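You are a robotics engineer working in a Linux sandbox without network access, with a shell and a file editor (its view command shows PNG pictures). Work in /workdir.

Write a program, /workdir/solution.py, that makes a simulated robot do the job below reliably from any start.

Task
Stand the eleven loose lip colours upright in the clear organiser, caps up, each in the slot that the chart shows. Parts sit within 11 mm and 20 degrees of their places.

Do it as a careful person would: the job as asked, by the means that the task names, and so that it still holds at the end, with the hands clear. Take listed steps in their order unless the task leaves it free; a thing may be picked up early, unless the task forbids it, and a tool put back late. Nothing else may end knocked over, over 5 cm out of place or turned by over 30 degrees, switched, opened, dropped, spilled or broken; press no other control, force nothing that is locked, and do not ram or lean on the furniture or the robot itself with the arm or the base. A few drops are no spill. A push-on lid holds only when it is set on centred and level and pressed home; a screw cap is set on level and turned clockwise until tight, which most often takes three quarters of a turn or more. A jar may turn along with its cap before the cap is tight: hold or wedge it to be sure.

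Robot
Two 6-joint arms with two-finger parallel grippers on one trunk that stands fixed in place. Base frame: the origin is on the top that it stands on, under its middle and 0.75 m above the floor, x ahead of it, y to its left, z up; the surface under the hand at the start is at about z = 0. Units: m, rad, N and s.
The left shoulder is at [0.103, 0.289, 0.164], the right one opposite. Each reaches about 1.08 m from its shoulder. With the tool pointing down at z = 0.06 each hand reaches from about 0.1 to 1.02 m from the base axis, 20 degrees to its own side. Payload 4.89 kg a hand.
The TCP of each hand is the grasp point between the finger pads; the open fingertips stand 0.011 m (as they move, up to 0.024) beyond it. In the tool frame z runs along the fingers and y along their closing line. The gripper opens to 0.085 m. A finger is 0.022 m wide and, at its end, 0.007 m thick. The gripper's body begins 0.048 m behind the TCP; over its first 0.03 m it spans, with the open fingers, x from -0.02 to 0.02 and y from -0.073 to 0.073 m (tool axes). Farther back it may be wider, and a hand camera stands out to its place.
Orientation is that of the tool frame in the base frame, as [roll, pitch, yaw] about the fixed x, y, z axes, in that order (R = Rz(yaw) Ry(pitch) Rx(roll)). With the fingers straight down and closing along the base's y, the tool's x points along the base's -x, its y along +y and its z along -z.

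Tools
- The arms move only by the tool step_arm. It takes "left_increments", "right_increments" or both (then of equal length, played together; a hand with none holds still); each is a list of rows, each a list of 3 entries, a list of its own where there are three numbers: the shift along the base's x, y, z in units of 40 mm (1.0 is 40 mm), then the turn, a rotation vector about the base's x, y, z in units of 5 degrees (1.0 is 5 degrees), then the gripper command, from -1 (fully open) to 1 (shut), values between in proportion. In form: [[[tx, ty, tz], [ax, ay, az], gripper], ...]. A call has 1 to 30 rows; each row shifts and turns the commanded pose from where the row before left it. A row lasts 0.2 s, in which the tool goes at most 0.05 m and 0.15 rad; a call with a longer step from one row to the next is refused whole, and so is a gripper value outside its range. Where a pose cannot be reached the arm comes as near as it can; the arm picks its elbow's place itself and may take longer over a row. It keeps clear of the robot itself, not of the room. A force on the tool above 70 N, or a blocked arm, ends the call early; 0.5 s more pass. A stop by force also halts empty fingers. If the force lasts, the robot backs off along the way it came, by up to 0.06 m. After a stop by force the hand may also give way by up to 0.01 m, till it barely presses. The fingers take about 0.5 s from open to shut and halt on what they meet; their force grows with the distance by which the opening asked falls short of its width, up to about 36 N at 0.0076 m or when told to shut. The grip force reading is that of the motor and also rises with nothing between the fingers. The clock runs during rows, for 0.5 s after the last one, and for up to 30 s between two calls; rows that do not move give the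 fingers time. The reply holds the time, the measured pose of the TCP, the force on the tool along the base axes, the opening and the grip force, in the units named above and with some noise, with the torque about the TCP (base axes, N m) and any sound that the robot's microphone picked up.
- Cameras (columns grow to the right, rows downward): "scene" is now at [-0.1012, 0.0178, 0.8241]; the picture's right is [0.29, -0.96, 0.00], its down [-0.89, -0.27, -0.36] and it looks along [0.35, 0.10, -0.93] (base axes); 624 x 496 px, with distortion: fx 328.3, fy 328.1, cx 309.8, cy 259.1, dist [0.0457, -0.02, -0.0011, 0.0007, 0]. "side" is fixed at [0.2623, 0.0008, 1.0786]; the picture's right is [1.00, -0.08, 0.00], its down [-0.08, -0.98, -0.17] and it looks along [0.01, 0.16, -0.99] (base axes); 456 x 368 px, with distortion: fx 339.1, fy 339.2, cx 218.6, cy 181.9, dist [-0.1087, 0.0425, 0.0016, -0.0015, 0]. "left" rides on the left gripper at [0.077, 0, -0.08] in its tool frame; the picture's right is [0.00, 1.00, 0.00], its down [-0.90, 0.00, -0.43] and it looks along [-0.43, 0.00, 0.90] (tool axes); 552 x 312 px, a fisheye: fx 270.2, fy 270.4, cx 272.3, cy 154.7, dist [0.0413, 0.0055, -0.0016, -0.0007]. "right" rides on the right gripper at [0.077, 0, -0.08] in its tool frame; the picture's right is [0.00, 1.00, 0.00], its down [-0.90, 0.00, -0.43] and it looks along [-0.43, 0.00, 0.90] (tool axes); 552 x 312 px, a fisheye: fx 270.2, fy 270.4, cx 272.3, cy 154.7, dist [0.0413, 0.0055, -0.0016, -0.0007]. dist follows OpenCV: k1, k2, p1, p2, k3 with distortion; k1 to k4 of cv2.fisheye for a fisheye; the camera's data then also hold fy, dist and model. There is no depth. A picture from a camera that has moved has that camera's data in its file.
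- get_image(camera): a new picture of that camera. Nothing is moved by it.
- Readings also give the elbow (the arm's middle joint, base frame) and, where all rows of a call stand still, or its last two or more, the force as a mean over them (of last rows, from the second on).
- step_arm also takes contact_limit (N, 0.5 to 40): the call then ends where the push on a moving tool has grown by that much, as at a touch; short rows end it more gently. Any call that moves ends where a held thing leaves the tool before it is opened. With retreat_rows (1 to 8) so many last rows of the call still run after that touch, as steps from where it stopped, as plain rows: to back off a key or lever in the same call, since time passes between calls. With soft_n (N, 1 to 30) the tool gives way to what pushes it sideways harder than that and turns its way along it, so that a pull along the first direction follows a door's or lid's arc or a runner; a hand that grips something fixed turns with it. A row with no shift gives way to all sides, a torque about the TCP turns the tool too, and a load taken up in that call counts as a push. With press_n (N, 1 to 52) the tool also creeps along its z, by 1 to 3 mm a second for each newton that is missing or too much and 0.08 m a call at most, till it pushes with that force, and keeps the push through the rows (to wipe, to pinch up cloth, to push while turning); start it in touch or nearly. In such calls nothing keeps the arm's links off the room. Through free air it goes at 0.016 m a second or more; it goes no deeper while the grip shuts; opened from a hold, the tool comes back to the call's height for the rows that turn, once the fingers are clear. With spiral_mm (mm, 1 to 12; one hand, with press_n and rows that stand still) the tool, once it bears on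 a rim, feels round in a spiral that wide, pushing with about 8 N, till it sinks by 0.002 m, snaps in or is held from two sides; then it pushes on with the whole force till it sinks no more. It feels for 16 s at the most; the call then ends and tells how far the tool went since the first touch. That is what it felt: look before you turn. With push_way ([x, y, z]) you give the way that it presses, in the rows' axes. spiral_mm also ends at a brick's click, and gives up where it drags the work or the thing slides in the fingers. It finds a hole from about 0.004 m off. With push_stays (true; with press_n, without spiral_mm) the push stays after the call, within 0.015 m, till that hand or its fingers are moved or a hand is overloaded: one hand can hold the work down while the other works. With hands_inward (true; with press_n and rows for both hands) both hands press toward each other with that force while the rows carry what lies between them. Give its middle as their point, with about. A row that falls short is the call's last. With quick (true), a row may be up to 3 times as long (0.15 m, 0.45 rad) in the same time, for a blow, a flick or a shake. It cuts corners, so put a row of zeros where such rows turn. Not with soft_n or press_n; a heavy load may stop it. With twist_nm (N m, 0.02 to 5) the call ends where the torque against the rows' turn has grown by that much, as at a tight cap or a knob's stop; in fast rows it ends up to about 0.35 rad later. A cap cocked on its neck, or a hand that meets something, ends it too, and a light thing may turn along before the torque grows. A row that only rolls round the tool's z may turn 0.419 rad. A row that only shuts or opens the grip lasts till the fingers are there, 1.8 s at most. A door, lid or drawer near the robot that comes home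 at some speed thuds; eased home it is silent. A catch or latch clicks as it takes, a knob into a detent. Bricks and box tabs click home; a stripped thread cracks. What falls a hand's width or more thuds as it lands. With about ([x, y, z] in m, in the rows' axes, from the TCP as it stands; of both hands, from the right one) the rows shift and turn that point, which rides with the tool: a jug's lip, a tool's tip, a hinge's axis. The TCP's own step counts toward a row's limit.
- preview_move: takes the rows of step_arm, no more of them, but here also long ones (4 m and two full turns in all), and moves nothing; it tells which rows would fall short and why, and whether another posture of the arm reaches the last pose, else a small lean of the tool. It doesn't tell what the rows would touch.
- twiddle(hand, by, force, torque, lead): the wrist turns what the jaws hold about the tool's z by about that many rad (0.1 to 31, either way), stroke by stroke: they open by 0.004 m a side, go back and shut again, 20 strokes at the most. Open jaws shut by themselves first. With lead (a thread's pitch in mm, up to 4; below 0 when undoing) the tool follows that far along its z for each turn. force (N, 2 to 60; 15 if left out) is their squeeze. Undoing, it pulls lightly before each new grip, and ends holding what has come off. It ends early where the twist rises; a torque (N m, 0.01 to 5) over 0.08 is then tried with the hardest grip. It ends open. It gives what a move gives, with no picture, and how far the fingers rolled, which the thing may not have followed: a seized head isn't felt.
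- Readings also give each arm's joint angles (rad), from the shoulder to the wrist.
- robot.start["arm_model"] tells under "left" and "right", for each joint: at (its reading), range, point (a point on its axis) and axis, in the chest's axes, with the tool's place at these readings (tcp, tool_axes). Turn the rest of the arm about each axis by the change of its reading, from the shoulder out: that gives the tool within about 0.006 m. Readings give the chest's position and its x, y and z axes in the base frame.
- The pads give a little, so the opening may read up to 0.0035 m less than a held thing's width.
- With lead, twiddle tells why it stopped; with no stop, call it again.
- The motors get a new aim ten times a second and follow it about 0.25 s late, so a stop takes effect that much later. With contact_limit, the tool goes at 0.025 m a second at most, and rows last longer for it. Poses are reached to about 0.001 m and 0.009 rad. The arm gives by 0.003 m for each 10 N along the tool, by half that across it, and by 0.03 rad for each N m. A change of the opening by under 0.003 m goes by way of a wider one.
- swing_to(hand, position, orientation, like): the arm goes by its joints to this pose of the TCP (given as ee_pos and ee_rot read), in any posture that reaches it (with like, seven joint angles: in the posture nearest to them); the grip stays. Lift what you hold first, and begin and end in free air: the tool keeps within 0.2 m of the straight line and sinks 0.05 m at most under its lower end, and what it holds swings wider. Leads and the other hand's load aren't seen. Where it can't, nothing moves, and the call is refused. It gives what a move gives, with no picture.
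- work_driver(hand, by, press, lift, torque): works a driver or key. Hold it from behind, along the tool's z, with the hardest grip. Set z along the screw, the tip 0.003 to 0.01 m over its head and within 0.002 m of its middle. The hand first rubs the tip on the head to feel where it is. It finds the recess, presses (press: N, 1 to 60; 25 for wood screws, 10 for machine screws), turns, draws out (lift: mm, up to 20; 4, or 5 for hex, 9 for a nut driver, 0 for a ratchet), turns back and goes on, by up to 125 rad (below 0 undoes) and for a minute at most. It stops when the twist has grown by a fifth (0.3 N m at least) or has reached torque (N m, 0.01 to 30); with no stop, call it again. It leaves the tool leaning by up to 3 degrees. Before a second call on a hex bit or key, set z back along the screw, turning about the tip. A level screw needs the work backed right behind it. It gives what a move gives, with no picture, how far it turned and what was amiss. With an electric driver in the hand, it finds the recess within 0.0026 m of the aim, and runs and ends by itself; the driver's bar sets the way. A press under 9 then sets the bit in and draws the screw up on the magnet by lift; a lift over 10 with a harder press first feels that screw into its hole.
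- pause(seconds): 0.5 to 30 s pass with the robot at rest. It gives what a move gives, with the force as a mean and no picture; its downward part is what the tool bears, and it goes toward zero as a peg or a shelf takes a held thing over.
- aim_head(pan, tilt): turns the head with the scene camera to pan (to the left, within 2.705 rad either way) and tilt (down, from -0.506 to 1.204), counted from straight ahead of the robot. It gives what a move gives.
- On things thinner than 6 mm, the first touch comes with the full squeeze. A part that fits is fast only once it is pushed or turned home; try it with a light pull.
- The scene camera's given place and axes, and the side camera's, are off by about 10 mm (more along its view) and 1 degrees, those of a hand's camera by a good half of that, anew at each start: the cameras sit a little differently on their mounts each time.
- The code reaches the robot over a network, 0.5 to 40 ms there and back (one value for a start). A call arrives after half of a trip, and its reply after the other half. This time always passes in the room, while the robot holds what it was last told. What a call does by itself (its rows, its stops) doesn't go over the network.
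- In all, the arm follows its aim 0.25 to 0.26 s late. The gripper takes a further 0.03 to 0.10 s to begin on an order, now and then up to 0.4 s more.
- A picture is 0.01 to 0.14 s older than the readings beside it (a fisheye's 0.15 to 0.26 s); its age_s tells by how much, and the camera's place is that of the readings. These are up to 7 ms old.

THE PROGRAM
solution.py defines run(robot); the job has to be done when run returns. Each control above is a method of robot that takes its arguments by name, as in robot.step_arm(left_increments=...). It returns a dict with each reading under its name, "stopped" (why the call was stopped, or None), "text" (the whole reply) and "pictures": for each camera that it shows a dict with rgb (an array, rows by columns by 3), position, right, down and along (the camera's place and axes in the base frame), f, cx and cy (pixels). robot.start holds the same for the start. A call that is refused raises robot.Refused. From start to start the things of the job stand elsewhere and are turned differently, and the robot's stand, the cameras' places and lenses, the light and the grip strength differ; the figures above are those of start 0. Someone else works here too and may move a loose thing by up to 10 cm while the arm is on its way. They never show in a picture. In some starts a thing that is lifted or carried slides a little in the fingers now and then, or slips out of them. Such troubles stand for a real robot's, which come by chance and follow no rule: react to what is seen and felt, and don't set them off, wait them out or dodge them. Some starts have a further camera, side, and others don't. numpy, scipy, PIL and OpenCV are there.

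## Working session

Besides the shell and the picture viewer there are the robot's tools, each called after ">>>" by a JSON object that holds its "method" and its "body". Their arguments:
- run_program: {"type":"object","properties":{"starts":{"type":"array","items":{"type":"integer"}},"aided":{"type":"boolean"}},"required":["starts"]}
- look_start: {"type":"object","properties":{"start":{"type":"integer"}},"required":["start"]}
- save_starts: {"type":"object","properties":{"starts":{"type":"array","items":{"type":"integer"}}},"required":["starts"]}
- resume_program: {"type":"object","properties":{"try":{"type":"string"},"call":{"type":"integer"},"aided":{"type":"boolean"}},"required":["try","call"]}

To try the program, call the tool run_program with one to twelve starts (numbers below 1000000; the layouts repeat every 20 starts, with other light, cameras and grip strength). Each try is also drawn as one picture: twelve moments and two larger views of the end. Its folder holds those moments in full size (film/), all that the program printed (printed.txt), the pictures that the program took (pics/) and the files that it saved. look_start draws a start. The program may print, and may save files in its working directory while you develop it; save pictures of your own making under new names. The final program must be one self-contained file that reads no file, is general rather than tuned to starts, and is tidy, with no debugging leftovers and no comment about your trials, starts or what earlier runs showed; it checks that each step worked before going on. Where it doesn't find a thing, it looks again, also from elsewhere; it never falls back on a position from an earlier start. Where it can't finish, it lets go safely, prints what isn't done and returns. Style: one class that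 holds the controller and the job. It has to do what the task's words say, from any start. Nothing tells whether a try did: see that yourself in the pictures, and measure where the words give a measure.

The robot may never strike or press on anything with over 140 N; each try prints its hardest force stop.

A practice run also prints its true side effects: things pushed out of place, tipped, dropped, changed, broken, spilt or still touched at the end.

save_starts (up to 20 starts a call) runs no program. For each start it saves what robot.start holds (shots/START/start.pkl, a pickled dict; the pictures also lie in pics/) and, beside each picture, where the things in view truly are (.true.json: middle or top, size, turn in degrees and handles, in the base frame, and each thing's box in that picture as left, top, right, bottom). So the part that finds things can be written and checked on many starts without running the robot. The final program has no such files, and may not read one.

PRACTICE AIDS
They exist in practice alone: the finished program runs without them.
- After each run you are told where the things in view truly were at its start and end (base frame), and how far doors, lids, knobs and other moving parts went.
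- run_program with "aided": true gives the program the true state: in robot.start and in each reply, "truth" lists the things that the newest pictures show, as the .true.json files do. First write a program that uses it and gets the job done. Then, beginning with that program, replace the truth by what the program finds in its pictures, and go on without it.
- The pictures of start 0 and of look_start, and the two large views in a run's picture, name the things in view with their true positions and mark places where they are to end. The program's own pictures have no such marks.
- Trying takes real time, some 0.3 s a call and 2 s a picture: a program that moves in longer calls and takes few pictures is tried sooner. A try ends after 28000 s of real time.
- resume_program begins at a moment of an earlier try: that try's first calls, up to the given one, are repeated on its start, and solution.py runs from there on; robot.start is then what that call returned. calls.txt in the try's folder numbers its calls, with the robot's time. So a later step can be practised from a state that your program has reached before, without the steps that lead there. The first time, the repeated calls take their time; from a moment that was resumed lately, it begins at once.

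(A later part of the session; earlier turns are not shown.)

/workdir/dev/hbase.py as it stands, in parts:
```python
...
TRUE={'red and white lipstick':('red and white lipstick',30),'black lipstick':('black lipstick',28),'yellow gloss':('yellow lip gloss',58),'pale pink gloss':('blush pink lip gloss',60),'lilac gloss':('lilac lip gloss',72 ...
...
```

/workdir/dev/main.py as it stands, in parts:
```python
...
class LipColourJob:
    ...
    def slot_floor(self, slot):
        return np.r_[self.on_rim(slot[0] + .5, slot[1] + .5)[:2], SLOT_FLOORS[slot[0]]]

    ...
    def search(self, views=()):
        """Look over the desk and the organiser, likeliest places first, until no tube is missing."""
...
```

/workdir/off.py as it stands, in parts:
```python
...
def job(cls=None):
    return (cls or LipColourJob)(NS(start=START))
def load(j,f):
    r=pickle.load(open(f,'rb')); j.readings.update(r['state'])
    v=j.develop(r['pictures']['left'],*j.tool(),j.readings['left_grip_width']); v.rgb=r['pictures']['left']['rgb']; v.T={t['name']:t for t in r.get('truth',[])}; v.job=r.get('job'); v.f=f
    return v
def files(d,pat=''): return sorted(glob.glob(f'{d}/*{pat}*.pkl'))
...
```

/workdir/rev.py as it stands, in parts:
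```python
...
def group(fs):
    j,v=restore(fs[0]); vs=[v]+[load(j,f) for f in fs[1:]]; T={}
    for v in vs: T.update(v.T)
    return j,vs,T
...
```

```bash
cd /workdir; cat > solution.py <<'EOF'
def run(robot):
    for cam in ("scene", "left"):
        reply = robot.get_image(camera=cam)
        if cam == "scene":
            truth = reply.get("truth")
            items = truth if isinstance(truth, list) else [truth]
            for t in items:
                s = str(t)
                print(s[:6000] if len(items) == 1 else s[:230])
EOF
cat dev/hbase.py | head -60; cat dev/hrun.py | head -70
```

```text
# ======================= DEBUG HARNESS =======================
import pickle, time
TRUE={'red and white lipstick':('red and white lipstick',30),'black lipstick':('black lipstick',28),'yellow gloss':('yellow lip gloss',58),'pale pink gloss':('blush pink lip gloss',60),'lilac gloss':('lilac lip gloss',72),'grey gloss':('grey lip gloss',44),'rose gloss':('rose lip gloss',70),'mauve gloss':('spare mauve lip gloss',73),'coral gloss':('coral lip gloss',69),'nude gloss':('slim nude lip gloss',84),'cherry gloss':('spare cherry lip gloss',73)}
def true_rod(T,name):
    n,bl=TRUE[name]; t=T.get(n)
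    if t is None: return None
    w=T.get(n+' wand') or T.get(n+' cap'); c=np.array(t['centre']); tl=np.radians(t['tilt'])
    if abs(t['tilt']-90)<=1.5:
        u=heading(t['yaw']-90.)
        if w is not None: d=unit((np.array(w['centre'])-c)*[1,1,0]); u=u if u@d>.99 else d
    elif t['tilt']<=1: u=UP
    elif w is not None:
        d=unit(np.array(w['centre'])-c); u=unit(d*[1,1,0])*np.sin(tl)+UP*np.cos(tl)
    else: u=heading(t['yaw']-90.)*np.sin(tl)+UP*np.cos(tl)
    return c-u*bl/2e3,u
class Spy:
    def __init__(s,robot): s.r=robot; s.start=robot.start; s.Refused=robot.Refused; s.T={}; s.fresh={}; s.last=None; s.log=open('log.txt','w',buffering=1); s.np=0; s.n=0
    def __getattr__(s,k):
        f=getattr(s.r,k)
        def g(**a):
            r=f(**a); s.last=r; s.n+=1
            if k=='get_image':
                s.fresh={t['name']:t for t in r.get('truth',[])}; s.T.update(s.fresh)
            if k=='preview_move':
                s.np+=1
                if 'short' in r['text']: print('   preview',r['text'][:150],file=s.log)
            elif r.get('stopped') or 'heard' in r['text'] or 'short by' in r['text']: print('   stop',s.n,r['left_ee_pos'],r['left_contact_force'],(r.get('stopped') or '')[:110],[l for l in r['text'].split('\n') if 'heard' in l or 'short by' in l],file=s.log)
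            return r
        return g
class Debug(LipColourJob):
    def __init__(s,robot):
        super().__init__(Spy(robot)); s.n=0; s.tag='x'; s.t0=time.time()
    def say(s,*a): print('%4d %6.1f %4.0f'%(s.robot.n,s.readings['clock'],time.time()-s.t0),*a,file=s.robot.log)
    def look(s,slack=1):
        v=super().look(slack); s.n+=1; import sys
        who=next(n for n in (sys._getframe(i).f_code.co_name for i in (1,2,3)) if n not in('look_at','<listcomp>'))
        r=dict(s.robot.last); r['state']={k:x for k,x in s.readings.items() if k not in('pictures','text','truth','arm_model')}
        r['job']=dict(mount=s.mount,organiser=s.organiser,chart=s.chart,tint=s.desk_tint,tubes={t.name:(t.foot,t.axis,t.placed,t.slot) for t in s.tubes},held=s.held and (s.held.tube.name,s.held.foot,s.held.axis))
        pickle.dump(r,open(f'{s.n:03d}_{s.tag}_{who}.pkl','wb')); s.say('look',s.n,who,np.round(s.pose(),3).tolist()); return v
    def fit_rim(s,views,first):
        r=super().fit_rim(views,first); first and s.say('organiser %.2f'%r[0],np.round(r[1],4),np.round(r[2][:3]*1e3,1),np.round(np.degrees(r[2][3:]),2)); return r
    def find_chart(s,view):
        r=super().find_chart(view); s.say('chart %.2f'%r[0],np.round(r[1],4),s.robot.T.get('lip colour chart',{}).get('centre')); return r
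import traceback
class GiveUp(Exception): pass
def err(job,tube,foot=None,axis=None):
    x=job.robot.fresh.get(TRUE[tube.name][0])
    if x is None: return 'no truth'
    if foot is None: foot,axis=tube.foot,tube.axis
    c=np.array(x['centre']); s='true %s t%d'%(np.round((c-np.r_[job.organiser[:2],0])*1e3).astype(int).tolist(),x['tilt'])
    if foot is None: return 'missing; '+s
    return s+' err %s'%np.round((foot+axis*TRUE[tube.name][1]/2e3-c)*1e3,1).tolist()
class Run(Debug):
    nrev=0; troubles=0; MOST=12
    def inspect(s,tube):
        s.tag=tube.name.split()[0]
        try: return super().inspect(tube)
        finally: s.say('inspect',tube.name,None if tube.foot is None else (np.round(tube.foot,3),np.round(tube.axis,2)),err(s,tube))
    def take(s,tube,poses):
        s.say('take',tube.name,len(poses)); r=super().take(tube,poses)
        s.say('  took',r,np.round(s.pose(),3).tolist(),'w %.4f'%s.readings['left_grip_width']); return r
    def lay_down(s):
        super().lay_down(); s.say('  laid',np.round(s.pose(),3).tolist())
    def lower_into_slot(s):
        try: super().lower_into_slot()
        finally:
            if s.held:
                f,a=s.held_place(); s.say('  lowered',np.round(s.pose(),3).tolist(),'foot off',np.round((f-s.slot_floor(s.held.tube.slot))*1e3,1),'axis',np.round(a,3),'F',s.readings['left_contact_force'])
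    def check_hold(s,*a):
        s.say('  hold',err(s,s.held.tube,*s.held_place())); return super().check_hold(*a)
    def check_slot(s,view,tube):
        s.say('  placed',tube.name,err(s,tube)); return super().check_slot(view,tube)
    def follow_organiser(s,views):
        o=s.organiser; r=super().follow_organiser(views)
        if r: s.say('ORGANISER',np.round(s.organiser-o,4))
        return r
    def measure_seats(s):
        super().measure_seats()
        for t in s.tubes:
            tr=true_rod(s.robot.T,t.name); s.say('   ',t.name,t.slot,None if t.foot is None or tr is None else np.round((t.foot-tr[0])*1e3,1))
    def search(s,*a):
        if s.missing(): s.say('search',[t.name for t in s.missing()]); s.tag='search'
        m=s.missing(); super().search(*a); s.robot.fresh=s.robot.T
        for t in m: s.say('  found',t.name,'PLACED' if t.placed else '',err(s,t))
    def review(s,doubted=None,*a):
        s.nrev+=1; tag,s.tag=s.tag,'rev%02d'%s.nrev; s.say('review',s.nrev,doubted and doubted.name,*a)
        was={t.name:(t.placed,t.foot is None) for t in s.tubes}
        try: return super().review(doubted,*a)
        finally:
            s.tag=tag; s.robot.fresh=s.robot.T
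            for t in s.tubes:
                x=s.robot.T.get(TRUE[t.name][0]); P,M=was[t.name]
                if M or t is doubted or P!=t.placed or (not t.placed and t.foot is not None and not s.is_on_desk(t)) or (t.placed and x and x['tilt']>8):
                    s.say('  REV',t.name,'PLACED' if t.placed else 'lost' if t.foot is None else 'desk' if s.is_on_desk(t) else 'off',err(s,t))
    def route(s,goal,then=()):
        r=super().route(goal,then)
        if not r: s.say('   no route',np.round(goal,3).tolist())
        return r
    def make_room(s,tube):
        s.say('MAKE ROOM',tube.name); super().make_room(tube)
    def roll_clear(s,tube):
        s.say('ROLL',tube.name,np.round(tube.foot,3),np.round(tube.axis,2)); super().roll_clear(tube); s.say('  rolled',np.round(tube.foot,3),np.round(s.pose(),3).tolist())
    def put_away(s,tube):
        pickle.dump({k:v for k,v in s.__dict__.items() if k not in('robot','readings')},open('state_%d.pk'%s.robot.n,'wb'))
        super().put_away(tube)
    def attempt(s,step,*a):
        def logged():
            try: step(*a)
            except Exception as e:
                s.say('TROUBLE',e if isinstance(e,(RuntimeError,GiveUp)) else traceback.format_exc()); s.troubles+=1
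                if s.troubles>s.MOST: raise GiveUp()
                raise
        return super().attempt(logged)
```

>>> {"method": "resume_program", "body": {"try": "035_start149", "call": 533, "aided": true}}

```text
start 149: the program ran to its end; ended at 765 s after 2 calls; force stops 0; side effects: gloss plum tipped; pen cup tipped; pen spotted tipped; pen black tipped; pen gold tipped; pen lime tipped; picture: runs/036_start149/film.png
truly, at the start (base frame, m): slim nude lip gloss middle [0.237, -0.17, 0.007], turned -92.0 degrees; coral lip gloss middle [0.228, -0.266, 0.007], turned -79.0 degrees; spare mauve lip gloss middle [0.226, 0.036, 0.008], turned -93.0 degrees; rose lip gloss middle [0.232, 0.111, 0.007], turned -90.0 degrees; grey lip gloss middle [0.249, -0.024, 0.008], turned -98.0 degrees; lilac lip gloss middle [0.248, -0.326, 0.008], turned -88.0 degrees; black lipstick middle [0.27, -0.068, 0.014], turned 134.0 degrees; blush pink lip gloss middle [0.287, -0.217, 0.009], turned -79.0 degrees; yellow lip gloss middle [0.22, 0.164, 0.011], turned -91.0 degrees; spare cherry lip gloss middle [0.259, -0.13, 0.008], turned -101.0 degrees; red and white lipstick middle [0.326, 0.151, 0.015], turned 48.0 degrees; pink rosette lip gloss wand middle [0.427, -0.174, 0.102], turned -90.0 degrees; brick-red lip gloss wand middle [0.428, -0.23, 0.095], turned -90.0 degrees; dark teal lip gloss wand middle [0.427, -0.147, 0.103], turned -90.0 degrees; lilac highlighter pen cap middle [0.57, 0.215, 0.123], turned -58.0 degrees; white and lime pen button middle [0.614, 0.263, 0.166], slid to -0.0 (shut 0.0, open 0.005)
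truly, at the end (base frame, m): slim nude lip gloss middle [0.066, -0.229, 0.007], turned 155.0 degrees; coral lip gloss middle [0.127, -0.256, 0.041], turned 95.0 degrees; spare mauve lip gloss middle [0.134, -0.279, 0.043], turned 92.0 degrees; rose lip gloss middle [0.14, -0.302, 0.04], turned 92.0 degrees; grey lip gloss middle [0.336, -0.023, 0.008], turned 9.0 degrees; lilac lip gloss middle [0.272, -0.428, 0.008], turned -65.0 degrees; blush pink lip gloss middle [0.102, -0.267, 0.034], turned -136.0 degrees; yellow lip gloss middle [0.309, 0.018, 0.011], turned 3.0 degrees; spare cherry lip gloss middle [0.153, -0.153, 0.008], turned 155.0 degrees; red and white lipstick middle [0.149, -0.365, 0.018], turned 18.0 degrees; beige square lip gloss wand middle [0.161, -0.245, 0.094], turned -59.0 degrees; square dusty pink lip gloss wand middle [0.139, -0.24, 0.077], turned -66.0 degrees; square mauve-pink lip gloss wand middle [0.146, -0.258, 0.076], turned -70.0 degrees; plum lip gloss wand middle [0.167, -0.272, 0.095], turned -58.0 degrees; beige square lip gloss middle [0.169, -0.23, 0.07], turned -59.0 degrees; coral lip gloss wand middle [0.115, -0.255, 0.063], turned 95.0 degrees
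truly, parts that move: white and lime pen button slides from 0 (shut) to 5 (open) mm: -0 at the start, -0 to -0 on the way, -0 at the end; grey-blue click pen button slides from 0 (shut) to 5 (open) mm: -0 at the start, -0 to -0 on the way, -0 at the end
{'name': 'slim nude lip gloss', 'centre': [0.066, -0.229, 0.007], 'size': [0.013, 0.013, 0.084], 'yaw': 155.0, 'tilt': 90, 'foot_top_z': [0.0, 0.013]}
{'name': 'coral lip gloss', 'centre': [0.127, -0.256, 0.041], 'size': [0.014, 0.014, 0.069], 'yaw': 95.0, 'tilt': 28, 'foot_top_z': [0.007, 0.076]}
{'name': 'spare mauve lip gloss', 'centre': [0.134, -0.279, 0.043], 'size': [0.015, 0.015, 0.073], 'yaw': 92.0, 'tilt': 31, 'foot_top_z': [0.006, 0.079]}
{'name': 'rose lip gloss', 'centre': [0.14, -0.302, 0.04], 'size': [0.013, 0.013, 0.07], 'yaw': 92.0, 'tilt': 46, 'foot_top_z': [0.01, 0.071]}
{'name': 'grey lip gloss', 'centre': [0.336, -0.023, 0.008], 'size': [0.017, 0.017, 0.044], 'yaw': 9.0, 'tilt': 90, 'foot_top_z': [0.0, 0.017]}
{'name': 'lilac lip gloss', 'centre': [0.272, -0.428, 0.008], 'size': [0.017, 0.017, 0.072], 'yaw': -65.0, 'tilt': 89, 'foot_top_z': [-0.001, 0.018]}
{'name': 'black lipstick', 'centre': [0.101, -0.241, 0.017], 'size': [0.019, 0.019, 0.028], 'yaw': 156.0, 'tilt': 2, 'foot_top_z': [0.003, 0.031]}
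{'name': 'blush pink lip gloss', 'centre': [0.102, -0.267, 0.034], 'size': [0.018, 0.018, 0.06], 'yaw': -136.0, 'tilt': 28, 'foot_top_z': [0.001, 0.066]}
{'name': 'yellow lip gloss', 'centre': [0.309, 0.018, 0.011], 'size': [0.022, 0.022, 0.058], 'yaw': 3.0, 'tilt': 90, 'foot_top_z': [-0.004, 0.026]}
{'name': 'spare cherry lip gloss', 'centre': [0.153, -0.153, 0.008], 'size': [0.015, 0.015, 0.073], 'yaw': 155.0, 'tilt': 90, 'foot_top_z': [0.0, 0.015]}
{'name': 'red and white lipstick', 'centre': [0.149, -0.365, 0.018], 'size': [0.02, 0.02, 0.03], 'yaw': 18.0, 'tilt': 0, 'foot_top_z': [0.003, 0.033]}
{'name': 'beige square lip gloss wand', 'centre': [0.161, -0.245, 0.094], 'size': [0.012, 0.012, 0.093], 'yaw': -59.0, 'tilt': 36, 'foot_top_z': [0.051, 0.136]}
{'name': 'square dusty pink lip gloss wand', 'centre': [0.139, -0.24, 0.077], 'size': [0.015, 0.015, 0.08], 'yaw': -66.0, 'tilt': 23, 'foot_top_z': [0.036, 0.118]}
{'name': 'square mauve-pink lip gloss wand', 'centre': [0.146, -0.258, 0.076], 'size': [0.015, 0.015, 0.078], 'yaw': -70.0, 'tilt': 22, 'foot_top_z': [0.037, 0.116]}
{'name': 'plum lip gloss wand', 'centre': [0.167, -0.272, 0.095], 'size': [0.013, 0.013, 0.092], 'yaw': -58.0, 'tilt': 38, 'foot_top_z': [0.053, 0.136]}
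{'name': 'beige square lip gloss', 'centre': [0.169, -0.23, 0.07], 'size': [0.012, 0.012, 0.085], 'yaw': -59.0, 'tilt': 36, 'foot_top_z': [0.03, 0.109]}
```

```bash
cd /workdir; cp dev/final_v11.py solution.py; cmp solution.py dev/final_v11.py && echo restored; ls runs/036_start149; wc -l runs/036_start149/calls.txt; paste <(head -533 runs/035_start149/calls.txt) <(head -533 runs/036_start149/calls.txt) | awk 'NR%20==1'
```

```text
restored
calls.txt
film
film.png
pics
printed.txt
solution.py
535 runs/036_start149/calls.txt
1 6.6 s step_arm	1 6.6 s step_arm
21 58.0 s preview_move	21 58.0 s preview_move
41 112.1 s preview_move	41 112.1 s preview_move
61 135.0 s step_arm	61 134.8 s step_arm
81 158.7 s step_arm	81 158.8 s step_arm
101 191.2 s step_arm	101 191.3 s step_arm
121 215.2 s step_arm	121 215.9 s step_arm
141 237.0 s pause	141 237.8 s pause
161 265.6 s get_image	161 266.4 s get_image
181 292.6 s get_image	181 293.3 s get_image
201 324.6 s preview_move	201 325.5 s preview_move
221 351.6 s preview_move	221 352.7 s preview_move
241 383.1 s step_arm	241 384.1 s step_arm
261 406.3 s preview_move	261 406.9 s preview_move
281 432.1 s step_arm	281 434.2 s step_arm
301 462.9 s step_arm	301 465.6 s step_arm
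321 486.6 s step_arm	321 489.9 s step_arm
341 509.2 s step_arm	341 512.3 s step_arm
361 535.7 s preview_move	361 538.7 s preview_move
381 563.2 s step_arm	381 563.4 s step_arm
401 591.0 s step_arm	401 594.5 s step_arm
421 620.0 s step_arm	421 618.5 s step_arm
441 649.1 s step_arm	441 645.7 s step_arm
461 679.7 s step_arm	461 664.4 s step_arm
481 710.0 s step_arm	481 693.0 s step_arm
501 742.2 s step_arm	501 725.1 s step_arm
521 762.2 s step_arm	521 748.0 s step_arm
```

View /workdir/runs/036_start149/film.png

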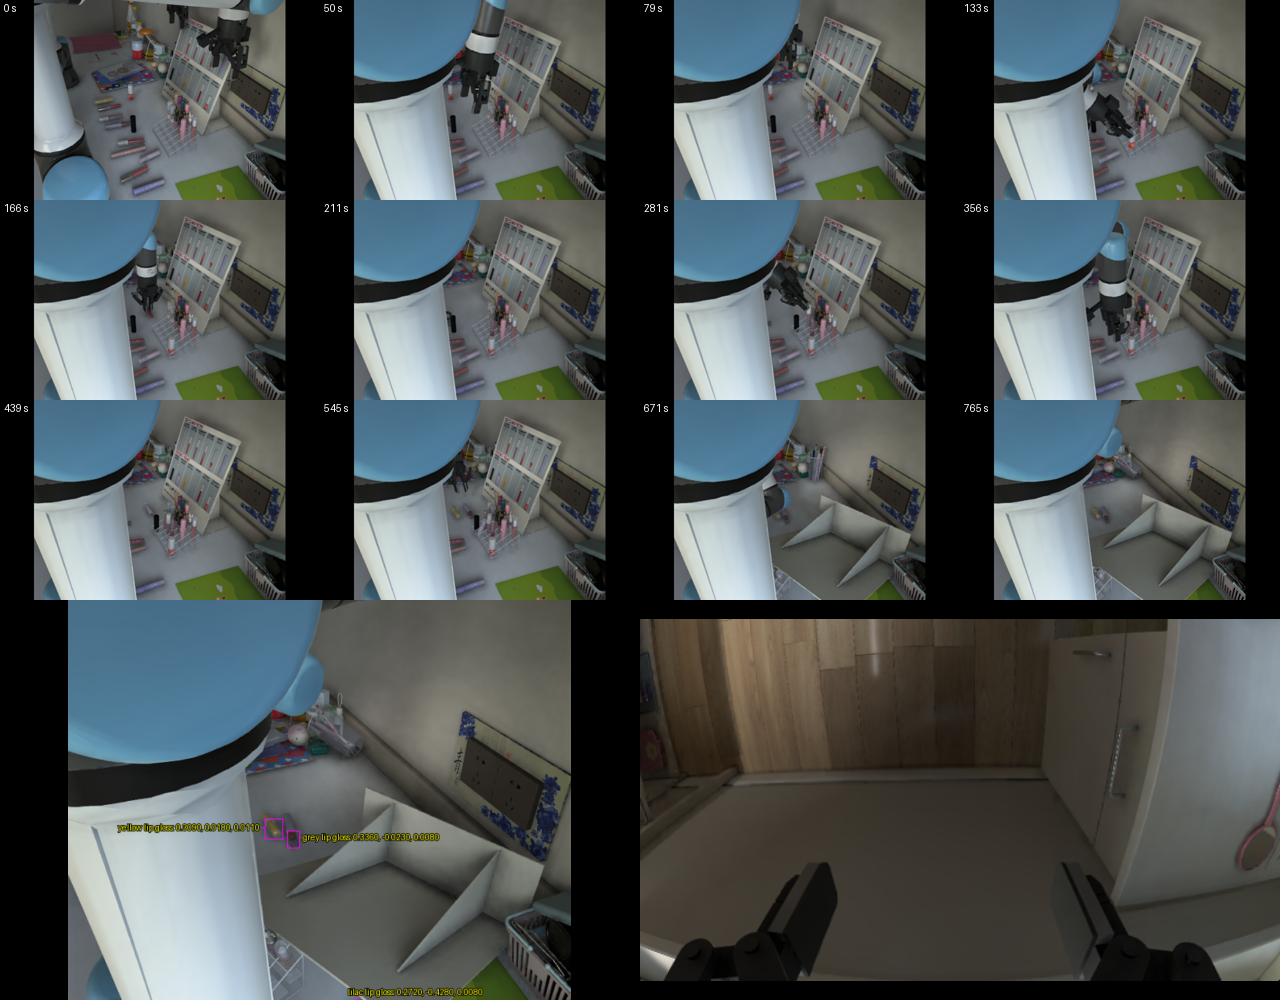

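View /workdir/runs/035_start149/film.png

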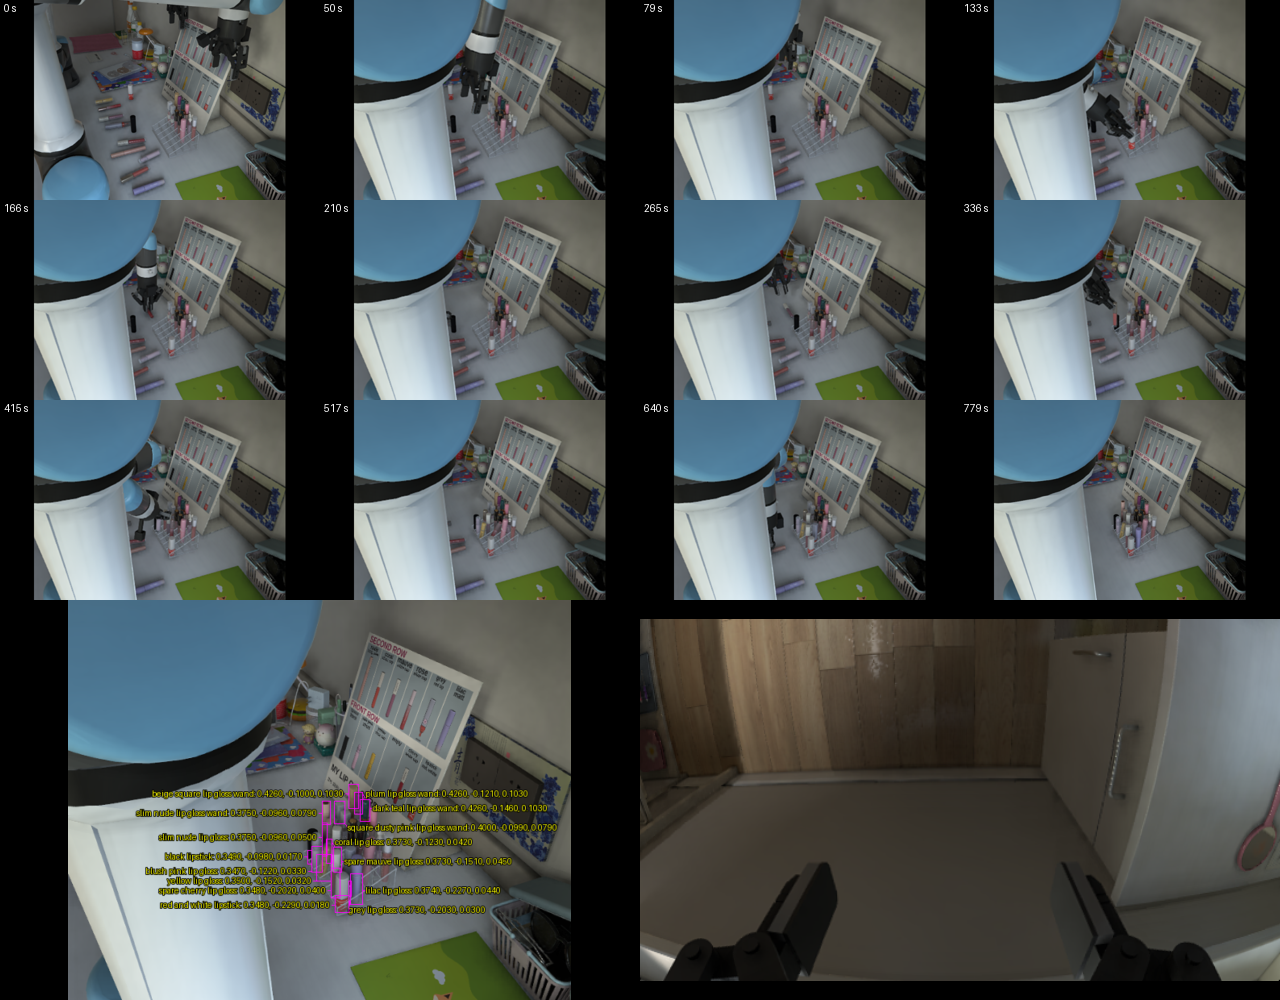

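```bash
cd /workdir; cat tmp/fin.py; ls -la tmp/*.png | tail -12; python - <<'EOF'
from PIL import Image
im=Image.open('tmp/final_035.png'); print(im.size)
import numpy as np
for th in (0,10,12,15,18,20,22,24,26,28):
    t=np.radians(th); print(th, round(.008+.035*np.cos(t)+.0065*np.sin(t),4))
EOF
ls tmp/*.pk tmp/*.pkl 2>/dev/null | head; du -sh runs shots tmp; ls runs/031* -d; ls runs/031_start* | head -20; nproc; free -g | head -2
```

```text
import sys,glob
from PIL import Image,ImageDraw
run=sys.argv[1]; ds=sorted(glob.glob(f'runs/{run}_start*'))
W,H=400,290
M=Image.new('RGB',(W*4,H*((len(ds)+3)//4)))
for k,d in enumerate(ds):
    f=sorted(glob.glob(d+'/pics/*_left.png'),key=lambda f:int(f.split('/')[-1].split('_')[0]))[-3]
    im=Image.open(f).convert('RGB').rotate(180).crop((126,40,426,258)).resize((W,H),Image.LANCZOS)
    ImageDraw.Draw(im).text((4,4),d.split('start')[1],fill='blue'); M.paste(im,(k%4*W,k//4*H))
M.save(f'tmp/final_{run}.png')
-rw-r--r-- 1 agent agent 1937846 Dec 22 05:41 tmp/i7.png
-rw-r--r-- 1 agent agent 2142062 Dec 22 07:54 tmp/j11.png
-rw-r--r-- 1 agent agent 1682747 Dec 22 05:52 tmp/j2.png
-rw-r--r-- 1 agent agent 1991710 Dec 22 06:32 tmp/j3.png
-rw-r--r-- 1 agent agent 1413891 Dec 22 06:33 tmp/j4.png
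-rw-r--r-- 1 agent agent 2517362 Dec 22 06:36 tmp/j9.png
-rw-r--r-- 1 agent agent 2602142 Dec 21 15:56 tmp/m0.png
-rw-r--r-- 1 agent agent 2564355 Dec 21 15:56 tmp/m1.png
-rw-r--r-- 1 agent agent 2366514 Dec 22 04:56 tmp/m114.png
-rw-r--r-- 1 agent agent 2591635 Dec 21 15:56 tmp/m2.png
-rw-r--r-- 1 agent agent  878190 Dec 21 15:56 tmp/m3.png
-rw-r--r-- 1 agent agent 4018935 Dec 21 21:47 tmp/s.png
(1600, 870)
0 0.043
10 0.0436
12 0.0436
15 0.0435
18 0.0433
20 0.0431
22 0.0429
24 0.0426
26 0.0423
28 0.042
tmp/C1.pk
tmp/D.pk
tmp/L.pk
tmp/L2.pk
tmp/R.pk
tmp/cal.pk
tmp/cal2.pk
tmp/cal3.pk
tmp/cases.pk
tmp/h1.pk
3.1G	runs
138M	shots
47M	tmp
runs/031_start103
runs/031_start114
runs/031_start123
runs/031_start34
runs/031_start35
runs/031_start42
runs/031_start103:
001_x_<genexpr>.pkl
002_x_<genexpr>.pkl
003_x_<genexpr>.pkl
004_x_<genexpr>.pkl
005_x_<genexpr>.pkl
006_x_<genexpr>.pkl
007_x_<genexpr>.pkl
008_x_<genexpr>.pkl
009_x_<genexpr>.pkl
010_x_<genexpr>.pkl
011_red_<genexpr>.pkl
012_red_<genexpr>.pkl
013_red_<genexpr>.pkl
014_red_<genexpr>.pkl
calls.txt
film.png
log.txt
printed.txt
solution.py
2
               total        used        free      shared  buff/cache   available
Mem:               3           0           3           0           0           3
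```

```bash
cd /workdir; python - <<'EOF'
from PIL import Image
im=Image.open('tmp/final_035.png')
a=im.crop((1200,0,1600,290)).resize((1000,725),Image.LANCZOS); a.save('tmp/k149.png')
EOF
cat off.py | head -80; cat tmp/ds.py; ls runs/*/*rev*.pkl | cut -d/ -f2 | sort | uniq -c | awk '{printf "%s:%s ",$2,$1}'
```

```text
import sys,pickle,glob,time,re
import os
src=open(os.environ.get('SRC','/workdir/dev/main.py')).read()
hb=open('/workdir/dev/hbase.py').read()
exec(src); exec(hb[:hb.index('class Spy')])
NS=SimpleNamespace
START=pickle.load(open('/workdir/shots/0/start.pkl','rb'))
def job(cls=None):
    return (cls or LipColourJob)(NS(start=START))
def load(j,f):
    r=pickle.load(open(f,'rb')); j.readings.update(r['state'])
    v=j.develop(r['pictures']['left'],*j.tool(),j.readings['left_grip_width']); v.rgb=r['pictures']['left']['rgb']; v.T={t['name']:t for t in r.get('truth',[])}; v.job=r.get('job'); v.f=f
    return v
def files(d,pat=''): return sorted(glob.glob(f'{d}/*{pat}*.pkl'))
GOOD=sorted(glob.glob('/workdir/runs/014_*')+glob.glob('/workdir/runs/015_*'))
CAL=pickle.load(open('/workdir/tmp/cal2.pk','rb'))
def ready(d,cls=None):
    j=job(cls); d=d if d.startswith('/') else '/workdir/'+d
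    if d in CAL: j.organiser,j.mount,j.desk_tint=CAL[d]
    return j
import json
SLOTS=dict(zip(TUBES,[(0,5),(0,0),(0,2),(0,1),(1,5),(1,4),(1,3),(1,2),(1,1),(1,0),(0,4)]))
def layout(n,cls=None):
    T={}
    for f in glob.glob(f'/workdir/shots/{n}/pics/*.true.json'):
        x=json.load(open(f)); x=x if isinstance(x,list) else x.get('things',x)
        for t in x: T[t['name']]=t
    j=job(cls); j.T=T; j.headroom=LOW_HEADROOM
    for t in j.tubes:
        r=true_rod(T,t.name); t.slot=SLOTS[t.name]
        if r: t.foot,t.axis=r
    return j
def truth_job(n,cls=None):
    j=layout(n,cls); m=np.mean([t.foot+t.axis*t.length/2 for t in j.tubes if t.axis[2]<.5],0)
    j.m=m; return j
    
def truth_job(n,cls=None):
    j=layout(n,cls); m=np.mean([t.foot+t.axis*t.length/2 for t in j.tubes if t.axis[2]<.5],0)
    o=np.array([.3363,-.0653])+.05*np.round((m[:2]-[.234,.017])/.05)
    j.organiser=np.r_[o,.5,0]; j.chart=np.r_[o+[.125,.184],0,0]; return j
def restore(f,cls=None):
    """job as it was at a look, and that view"""
    j=job(cls); J=pickle.load(open(f,'rb'))['job']
    j.mount,j.organiser,j.chart,j.desk_tint=J['mount'],J['organiser'],J['chart'],J['tint']; j.headroom=LOW_HEADROOM
    for t in j.tubes: t.foot,t.axis,t.placed,t.slot=J['tubes'][t.name]
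    j.by={t.name.split()[0]:t for t in j.tubes}
    if J['held']: j.held=NS(tube=j.by[J['held'][0].split()[0]],foot=J['held'][1],axis=J['held'][2])
    return j,load(j,f)
def show(views,out,cols=2,scale=1.5,mask=False):
    ims=[]
    for v in views:
        im=v.rgb.astype(np.float32); im=im*(150/np.median(im))
        if mask: im=im*(.5+.5*v.valid[...,None])
        im=cv2.resize(np.clip(im,0,255).astype(np.uint8),None,fx=scale,fy=scale,interpolation=cv2.INTER_CUBIC)
        for pts,col in getattr(v,'marks',[]):
            for p in pts: cv2.circle(im,tuple(int(x) for x in (p+.5)*scale),1,col,-1)
        if getattr(v,'crop',None) is not None: x0,y0,x1,y1=[int(c*scale) for c in v.crop]; im=im[y0:y1,x0:x1].copy()
        cv2.putText(im,getattr(v,'label',v.f.split('/')[-1]),(4,14),0,.45,(255,255,0),1); ims.append(im)
    while len(ims)%cols: ims.append(ims[0]*0)
    cv2.imwrite(out,np.vstack([np.hstack(ims[i:i+cols]) for i in range(0,len(ims),cols)])[...,::-1])
"""dataset of the stock views of every start that was run"""
import sys; sys.path.insert(0,'/workdir')
from off import *
from PIL import Image
CAMAX=None
def pic(f):
    p=json.load(open(f[:-3]+'json')); p['rgb']=np.array(Image.open(f).convert('RGB')); return p
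P0=START['pictures']['left']
j0=job(); R0=j0.tool()[1].T@np.array([P0[k] for k in('right','down','along')]).T
def tool_of(p):
    A=Rotation.from_matrix(np.array([p[k] for k in('right','down','along')]).T@R0.T).as_matrix()
    return np.array(p['position'])-A@CAMERA,A
def runs():
    out={}
    for d in sorted(glob.glob('/workdir/runs/0[2-9]*_start*')):
        if int(d.split('/')[-1][:3])<21: continue
        fs=sorted(glob.glob(d+'/pics/*_left.png'))[1:]
        if len(fs)>=9: out[int(d.split('start')[1])]=fs
    return out
def truth(n):
    T={}
    for f in glob.glob(f'/workdir/shots/{n%20}/pics/*.true.json'):
        x=json.load(open(f)); x=x if isinstance(x,list) else x.get('things',x)
        for t in x: T[t['name']]=t
    return T
def views(j,fs,opening=.085):
    vs=[]
    for f in fs:
        p=pic(f); v=j.develop(p,*tool_of(p),opening); v.rgb=p['rgb']; v.f=f; vs.append(v)
    return vs
def blur(rgb):
    g=rgb.astype(np.float32).mean(2)
    def slope(s):
        b=cv2.GaussianBlur(g,(0,0),s); return np.hypot(cv2.Sobel(b,-1,1,0,ksize=1),cv2.Sobel(b,-1,0,1,ksize=1))
    fine,coarse=cv2.dilate(slope(.5),np.ones((3,3))),slope(2)
    m=coarse>np.percentile(coarse,99.5)
    return np.median(fine[m]/coarse[m])
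def noise(rgb):
    g=rgb.astype(np.float32).mean(2); return np.median(np.abs(g-cv2.GaussianBlur(g,(0,0),1.5))[:150]/(g[:150]+8))
022_start0:78 022_start10:156 022_start12:102 022_start13:168 022_start14:114 022_start15:60 022_start17:96 022_start18:120 023_start19:119 023_start21:54 023_start25:36 023_start31:24 023_start32:54 023_start33:60 023_start34:48 023_start35:36 024_start33:30 026_start19:48 026_start33:48 026_start36:120 026_start37:66 026_start38:66 026_start39:54 027_start33:78 027_start37:72 027_start40:48 027_start42:36 027_start44:168 027_start46:96 029_start114:30 
```

View /workdir/tmp/k149.png

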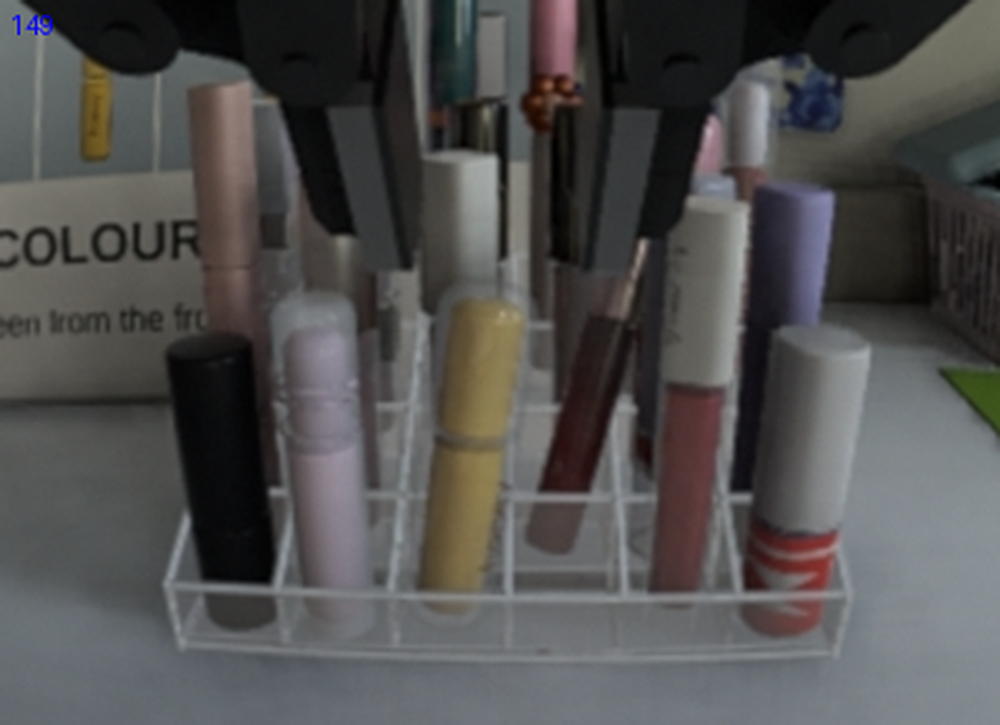

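```bash
cd /workdir; cat tmp/h3.py; cat tmp/h1.py; cat dev/hdrop.py; sed -n 748,772p dev/main.py; sed -n 70,100p dev/hrun.py; cat ed.py
```

```text
import sys
from off import *
import off
from multiprocessing import Pool
R=pickle.load(open('tmp/h1.pk','rb'))
def variant(v):
    s=src
    if 'B' in v: s=s.replace("like = likeness(tone[:, :, 1:4].mean(2), np.array(wanted), view.slack)","up = np.clip(axes[:, 2], 0, 1)[:, None, None]\n            like = likeness((tone[:, :, 1:4].mean(2) + up * [.17, 0, 0]) * (1 + up * [0, .3, .2]), np.array(wanted), view.slack)")
    if 'C' in v: s=s.replace("np.clip((seen - .45) / .45, 0, 1)","np.clip((seen - .2) / .7, 0, 1)")
    if 'E' in v: s=s.replace("(.25 + .75 * edges)","(.05 + 1.1 * edges)")
    if 'W' in v: s=s.replace("PITCH[0] * (row - .3))","PITCH[0] * (row - .3) - .012)")
    g={}; exec(s,g); return g['LipColourJob']
def views_of(run,k,cls):
    fs=files('runs/'+run,'rev%02d'%k); j,v=restore(fs[0],cls); vs=[load(j,f) for f in fs]
    for v in vs: v.slack=CLUTTER_SLACK
    T={}
    for v in vs: T.update(v.T)
    return j,vs,T
def test(j,views,tube):
    floor=j.slot_floor(tube.slot); views=j.unhidden(views,tube,floor)
    upright=j.refine_upright(views,tube)
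    axes=np.vstack([unit(UP+slope*heading(np.arange(0,360,20))) for slope in (.25,.4,.58)])
    feet=floor+.012*(UP-axes)
    best=j.rate(views,tube,feet,axes,.002)[0].argmax()
    le=j.refine(views,tube,feet[best],axes[best],LEVEL,LEVEL,steps=(.002,.001))
    return upright.score,upright.shown,le.score,le.shown,np.degrees(np.arccos(le.axis[2])),np.linalg.norm((le.foot+.012*le.axis-floor)[:2])*1e3
def one(a):
    var,run,k,names=a; j,vs,T=views_of(run,k,variant(var))
    return [(run,k,n,T[TRUE[j.by[n].name][0]]['tilt'])+test(j,vs,j.by[n]) for n in names]
if __name__=='__main__':
    cnt={}; C={}
    for i,r in enumerate(R):
        if r[5]<6 or r[3]>45: continue
        if r[3]>9:
            c=cnt[r[0],r[2]]=cnt.get((r[0],r[2]),0)+1
            if c>4: continue
        elif r[1]%4: continue
        C.setdefault(r[:2],[]).append(r[2])
    for var in sys.argv[1:]:
        S=sum(Pool(2).map(one,[(var,*k,n) for k,n in C.items()]),[]); pickle.dump(S,open(f'tmp/h3_{var}.pk','wb'))
        print('==',var,len(S))
        L={}
        for s in S:
            if s[3]>15: L.setdefault((s[0][4:],s[2],round(s[3]/4)*4),[]).append('%.2f/%.2f(%.1f)@%d'%(s[4],s[6],s[7],s[8]))
        for k,x in L.items(): print('  ',*k,*x)
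        U=[s for s in S if s[3]<6]; print('   upright scores pct',np.round(np.percentile([s[4] for s in U],[1,5,25,50]),2))
        print('   false',[(s[2],'%.2f/%.2f(%.1f)@%d,%d'%(s[4],s[6],s[7],s[8],s[9])) for s in sorted([s for s in U if s[8]>17 and s[6]>s[4]],key=lambda s:-s[6]/s[4])[:8]])
from off import *
from tmp.g3 import views_of
from multiprocessing import Pool
def one(a):
    run,k=a
    try: j,vs,T=views_of(run,k)
    except Exception as e: return []
    out=[]
    for t in j.tubes:
        x=T.get(TRUE[t.name][0])
        if t.placed and x: out.append((run,k,t.name.split()[0],x['tilt'],np.round((np.array(x['centre'])-j.slot_floor(t.slot))*1e3).tolist(),len(vs)))
    return out
jobs=sorted({(f.split('/')[1],int(re.search(r'rev(\d\d)',f).group(1))) for f in glob.glob('runs/02[23]_*/*rev*.pkl')})
R=sum(Pool(8).map(one,jobs),[])
pickle.dump(R,open('tmp/h1.pk','wb'))
print(len(jobs),len(R))
seen=set()
for r in R:
    if r[3]>6 and (r[0],r[2],round(r[3]/3)) not in seen: seen.add((r[0],r[2],round(r[3]/3))); print(r)
import random,zlib
class Drop(Run):
    MOST=22; CAP=.3; BODY=.2
    def __init__(s,robot):
        super().__init__(robot); s.rng=random.Random(zlib.crc32(robot.start["pictures"]["left"]["rgb"].tobytes())); s.plan=None; s.done=set()
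    def spill(s,rows,k):
        t=s.held.tube; s.plan=None; s.say('INDUCED',t.name,k,len(rows))
        s.opening['left']=2*t.radius+.008; g=s.grip_command('left')
        rows=rows[:k]+[[r[0],r[1],g] for r in rows[k:k+2]]+[[[0,0,0],[0,0,0],g]]*2
        s.play(rows)
    def move(s,path,step=BRISK,hand='left'):
        if s.plan and s.held:
            rows=s.rows(path,step,7,hand)
            if s.plan=='route' and step==BRISK: return s.spill(rows,max(len(rows)-s.rng.randint(1,6),0))
            if s.plan=='gate' and step==CAREFUL: return s.spill(rows,s.rng.randint(0,len(rows)))
            if s.plan=='body':
                P=s.subdivide([s.pose()]+list(path),step,7); d=np.linalg.norm((P[:,:3]-s.on_rim(0,3))[:,:2],axis=1)
                if d.min()<.1: return s.spill(rows,int(np.clip(d.argmin()+s.rng.randint(-3,1),0,len(rows))))
        super().move(path,step,hand)
    def feel(s,point,step):
        if s.plan=='low' and s.held:
            s.spill([[[0,0,-.05],[0,0,0],s.grip_command('left')]]*8,s.rng.randint(0,7))
        return super().feel(point,step)
    def insert(s):
        n=s.held.tube.name
        if n not in s.done:
            s.done.add(n)
            if s.rng.random()<s.CAP: s.plan=s.rng.choice(['route','route','gate','gate','low'])
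        try: super().insert()
        finally: s.plan=None
    def lay_down(s):
        n=s.held.tube.name+'b'
        if n not in s.done:
            s.done.add(n)
            if s.rng.random()<s.BODY: s.plan='body'
            elif n[:4] in('nude','lila') and s.rng.random()<.4:
                t=s.held.tube; c,a=s.rng.choice([((-.014,0),90),((-.014,0),90),((.04,.093),180)])
                for h in np.arange(.005,.15,.01):
                    p=s.lying_pose(s.held,np.r_[s.organiser[:2]+c,t.radius+h]-heading(a)*t.length/2,heading(a))
                    if s.room([p],2*t.radius+.01,s.obstacles(),s.held)[0]>.002:
                        if s.travel(p): s.say('wall',h); s.spill([],0)
                        break
        try: super().lay_down()
        finally: s.plan=None
def run(robot): finish(Drop(robot))
        """Climb to the best match by shifting the tube, and swinging its ends, along the directions given."""
        moves = np.array(list(product((0, -1, 1), repeat=len(shifts) + len(swings))), float)
        moves = np.vstack([moves, np.outer([2, -2, 4, -4], np.eye(moves.shape[1])[0])])
        shift, swing = moves[:, :len(shifts)] @ shifts, moves[:, len(shifts):] @ np.reshape(swings, (-1, 3))
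        half = tube.length / 2
        for step in steps:
            for _ in range(8):
                axes = unit(half * axis + step * swing)
                feet = foot + half * (axis - axes) + step * shift
                scores, shown = self.rate(views, tube, feet, axes, max(.001, 1.2 * step))
                foot, axis = feet[scores.argmax()], axes[scores.argmax()]
                if scores.argmax() == 0:
                    break
        return SimpleNamespace(score=scores.max(), shown=shown[scores.argmax()], foot=foot, axis=axis,
                               middle=foot + half * axis)

    def refine_on_desk(self, views, tube, foot, axis, **options):
        if axis[2] > .5:
            return self.refine(views, tube, foot * [1, 1, 0], UP, LEVEL, **options)
        side = np.cross(UP, axis)
        return self.refine(views, tube, np.r_[foot[:2], tube.radius], axis, [axis, side], [side], **options)

    def seam_strength(self, view, tube, sighting):
        """How plainly a line crosses the tube where the seam under its cap should be."""
        read = self.probe(view, tube, sighting.foot[None], sighting.axis[None])[0]
        return super().attempt(logged)
def finish(j):
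    import io,contextlib
    out=io.StringIO()
    try:
        with contextlib.redirect_stdout(out): j.run()
    except Exception: j.say(traceback.format_exc()); print(traceback.format_exc()[-300:])
    print(out.getvalue().strip().split('\n')[-1]); j.say('end; previews',j.robot.np); print('troubles',j.troubles,'clock',j.readings['clock'],'real',round(time.time()-j.t0))
def run(robot): finish(Run(robot))
"""tiny editing helper: replace methods of dev/main.py by name"""
import re
P='/workdir/dev/main.py'
def span(s,name):
    m=re.search(r'^(    @\w+\n)?    def %s\('%name,s,re.M); assert m,name
    e=re.compile(r'^(    @|    def |    # -----|def )',re.M).search(s,m.end()); return m.start(),e.start()
def put(name,text):
    s=open(P).read(); a,b=span(s,name); t=text.strip('\n')
    open(P,'w').write(s[:a]+(t+'\n\n'+('\n' if s[b:].startswith('def ') else '') if t else '')+s[b:])
def after(name,text):
    s=open(P).read(); a,b=span(s,name); open(P,'w').write(s[:b]+text.strip('\n')+'\n\n'+s[b:])
def sub(old,new):
    s=open(P).read(); assert s.count(old)==1,(s.count(old),old); open(P,'w').write(s.replace(old,new))
```

```bash
cd /workdir; cat > tmp/k1.py <<'EOF'
from off import *
# natural runs: what happens to tubes once placed
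n=0; ev=0
for d in sorted(glob.glob('runs/02[0189]_*')+glob.glob('runs/03[01]_*')):
    last={}
    for f in files(d):
        try: r=pickle.load(open(f,'rb'))
        except Exception: continue
        if 'job' not in r: continue
        T={t['name']:t for t in r.get('truth',[])}
        for name,x in r['job']['tubes'].items():
            t=T.get(TRUE[name][0])
            if not x[2]: last.pop(name,None); continue
            if t is None: continue
            c=np.array(t['centre'])
            if name not in last:
                n+=1
                if t['tilt']>3 and 'yellow' not in name: print(d[5:],f.split('/')[-1][:22],'FIRST',name,t['tilt'])
            elif np.linalg.norm(c-last[name][0])>.0019 or abs(t['tilt']-last[name][1])>2:
                print(d[5:],f.split('/')[-1][:22],'moved',name,np.round((c-last[name][0])*1e3),last[name][1],'->',t['tilt'])
            last[name]=c,t['tilt']
print(n)
EOF
python tmp/k1.py 2>&1 | tail -50
```

```text
020_start1 031_yellow_insert.pkl moved grey gloss [ 0. -2.  0.] 0 -> 0
020_start1 033_black_close_views. moved red and white lipstick [ 3. 14.  0.] 0 -> 0
020_start1 033_black_close_views. moved grey gloss [ 7. 11.  0.] 0 -> 0
020_start1 033_black_close_views. moved rose gloss [10. 10.  0.] 0 -> 0
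020_start1 033_black_close_views. moved mauve gloss [13. 10.  0.] 0 -> 0
020_start1 033_black_close_views. moved yellow gloss [17. 17.  0.] 0 -> 11
020_start12 023_coral_close_views. moved red and white lipstick [1. 3. 0.] 0 -> 0
020_start12 023_coral_close_views. moved pale pink gloss [7. 3. 0.] 0 -> 0
020_start12 023_coral_close_views. moved black lipstick [9. 1. 0.] 0 -> 0
020_start12 036_rose_insert.pkl moved yellow gloss [ 3. -1.  0.] 7 -> 10
141
```

```bash
cd /workdir; cat > tmp/k2.py <<'EOF'
from off import *
R=[]
jobs=sorted({(f.split('/')[1],int(re.search(r'rev(\d\d)',f).group(1))) for f in glob.glob('runs/0[23]*_*/*rev*.pkl')})
for run,k in jobs:
    fs=files('runs/'+run,'rev%02d'%k); T={}
    if len(fs)<4: continue
    try: rs=[pickle.load(open(f,'rb')) for f in fs]
    except Exception: continue
    for r in rs: T.update({t['name']:t for t in r.get('truth',[])})
    J=rs[0]['job']; j=job(); j.organiser=J['organiser']
    for name,x in J['tubes'].items():
        t=T.get(TRUE[name][0])
        if t is None: continue
        d=np.array(t['centre'])-j.slot_floor(x[3])
        if np.abs(d[:2]).max()<.02 and t['tilt']<50 and t['foot_top_z'][0]<j.slot_floor(x[3])[2]+.008:
            R.append((run,k,name.split()[0],t['tilt'],np.round(d*1e3).astype(int).tolist(),len(fs),x[2]))
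pickle.dump(R,open('tmp/k2.pk','wb'))
print(len(jobs),len(R))
seen={}
for r in R:
    if r[3]>11: seen.setdefault((r[0],r[2],round(r[3]/4)),[]).append(r)
for k,v in seen.items(): print(*v[0],len(v))
EOF
time python tmp/k2.py
```

```text
381 2252
022_start0 14 coral 14 [3, 2, 35] 6 False 6
022_start10 16 mauve 14 [3, 5, 37] 6 True 11
022_start13 7 pale 21 [4, 6, 31] 6 True 2
022_start13 9 pale 22 [4, 5, 31] 6 False 20
022_start13 10 rose 25 [4, 6, 34] 6 True 19
022_start13 26 cherry 27 [2, 11, 35] 6 True 3
022_start14 10 yellow 18 [-4, -3, 28] 6 True 5
022_start14 10 coral 33 [-8, -7, 32] 6 True 5
022_start14 15 coral 36 [-8, -7, 32] 6 False 5
023_start19 10 rose 26 [4, 6, 33] 6 True 6
023_start19 10 cherry 30 [6, 8, 35] 6 False 11
023_start19 16 rose 27 [2, 8, 33] 6 True 5
023_start21 3 mauve 17 [4, -4, 37] 6 True 3
023_start21 6 mauve 19 [4, -4, 37] 6 True 4
023_start32 4 pale 18 [4, -5, 31] 6 True 6
023_start33 1 pale 47 [10, 1, 37] 6 False 10
023_start33 5 rose 28 [5, 7, 33] 6 True 6
024_start33 8 pale 47 [9, 1, 37] 6 False 3
026_start33 1 pale 47 [11, 1, 37] 6 False 2
026_start38 4 rose 18 [6, 2, 35] 6 True 8
027_start33 1 pale 47 [10, 1, 37] 6 False 2
027_start40 3 rose 31 [-11, 2, 32] 6 True 2
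027_start40 5 rose 27 [4, 7, 33] 6 True 4
027_start44 17 cherry 25 [1, 10, 35] 6 True 12
real	0m3.064s
user	0m1.359s
sys	0m1.058s
```

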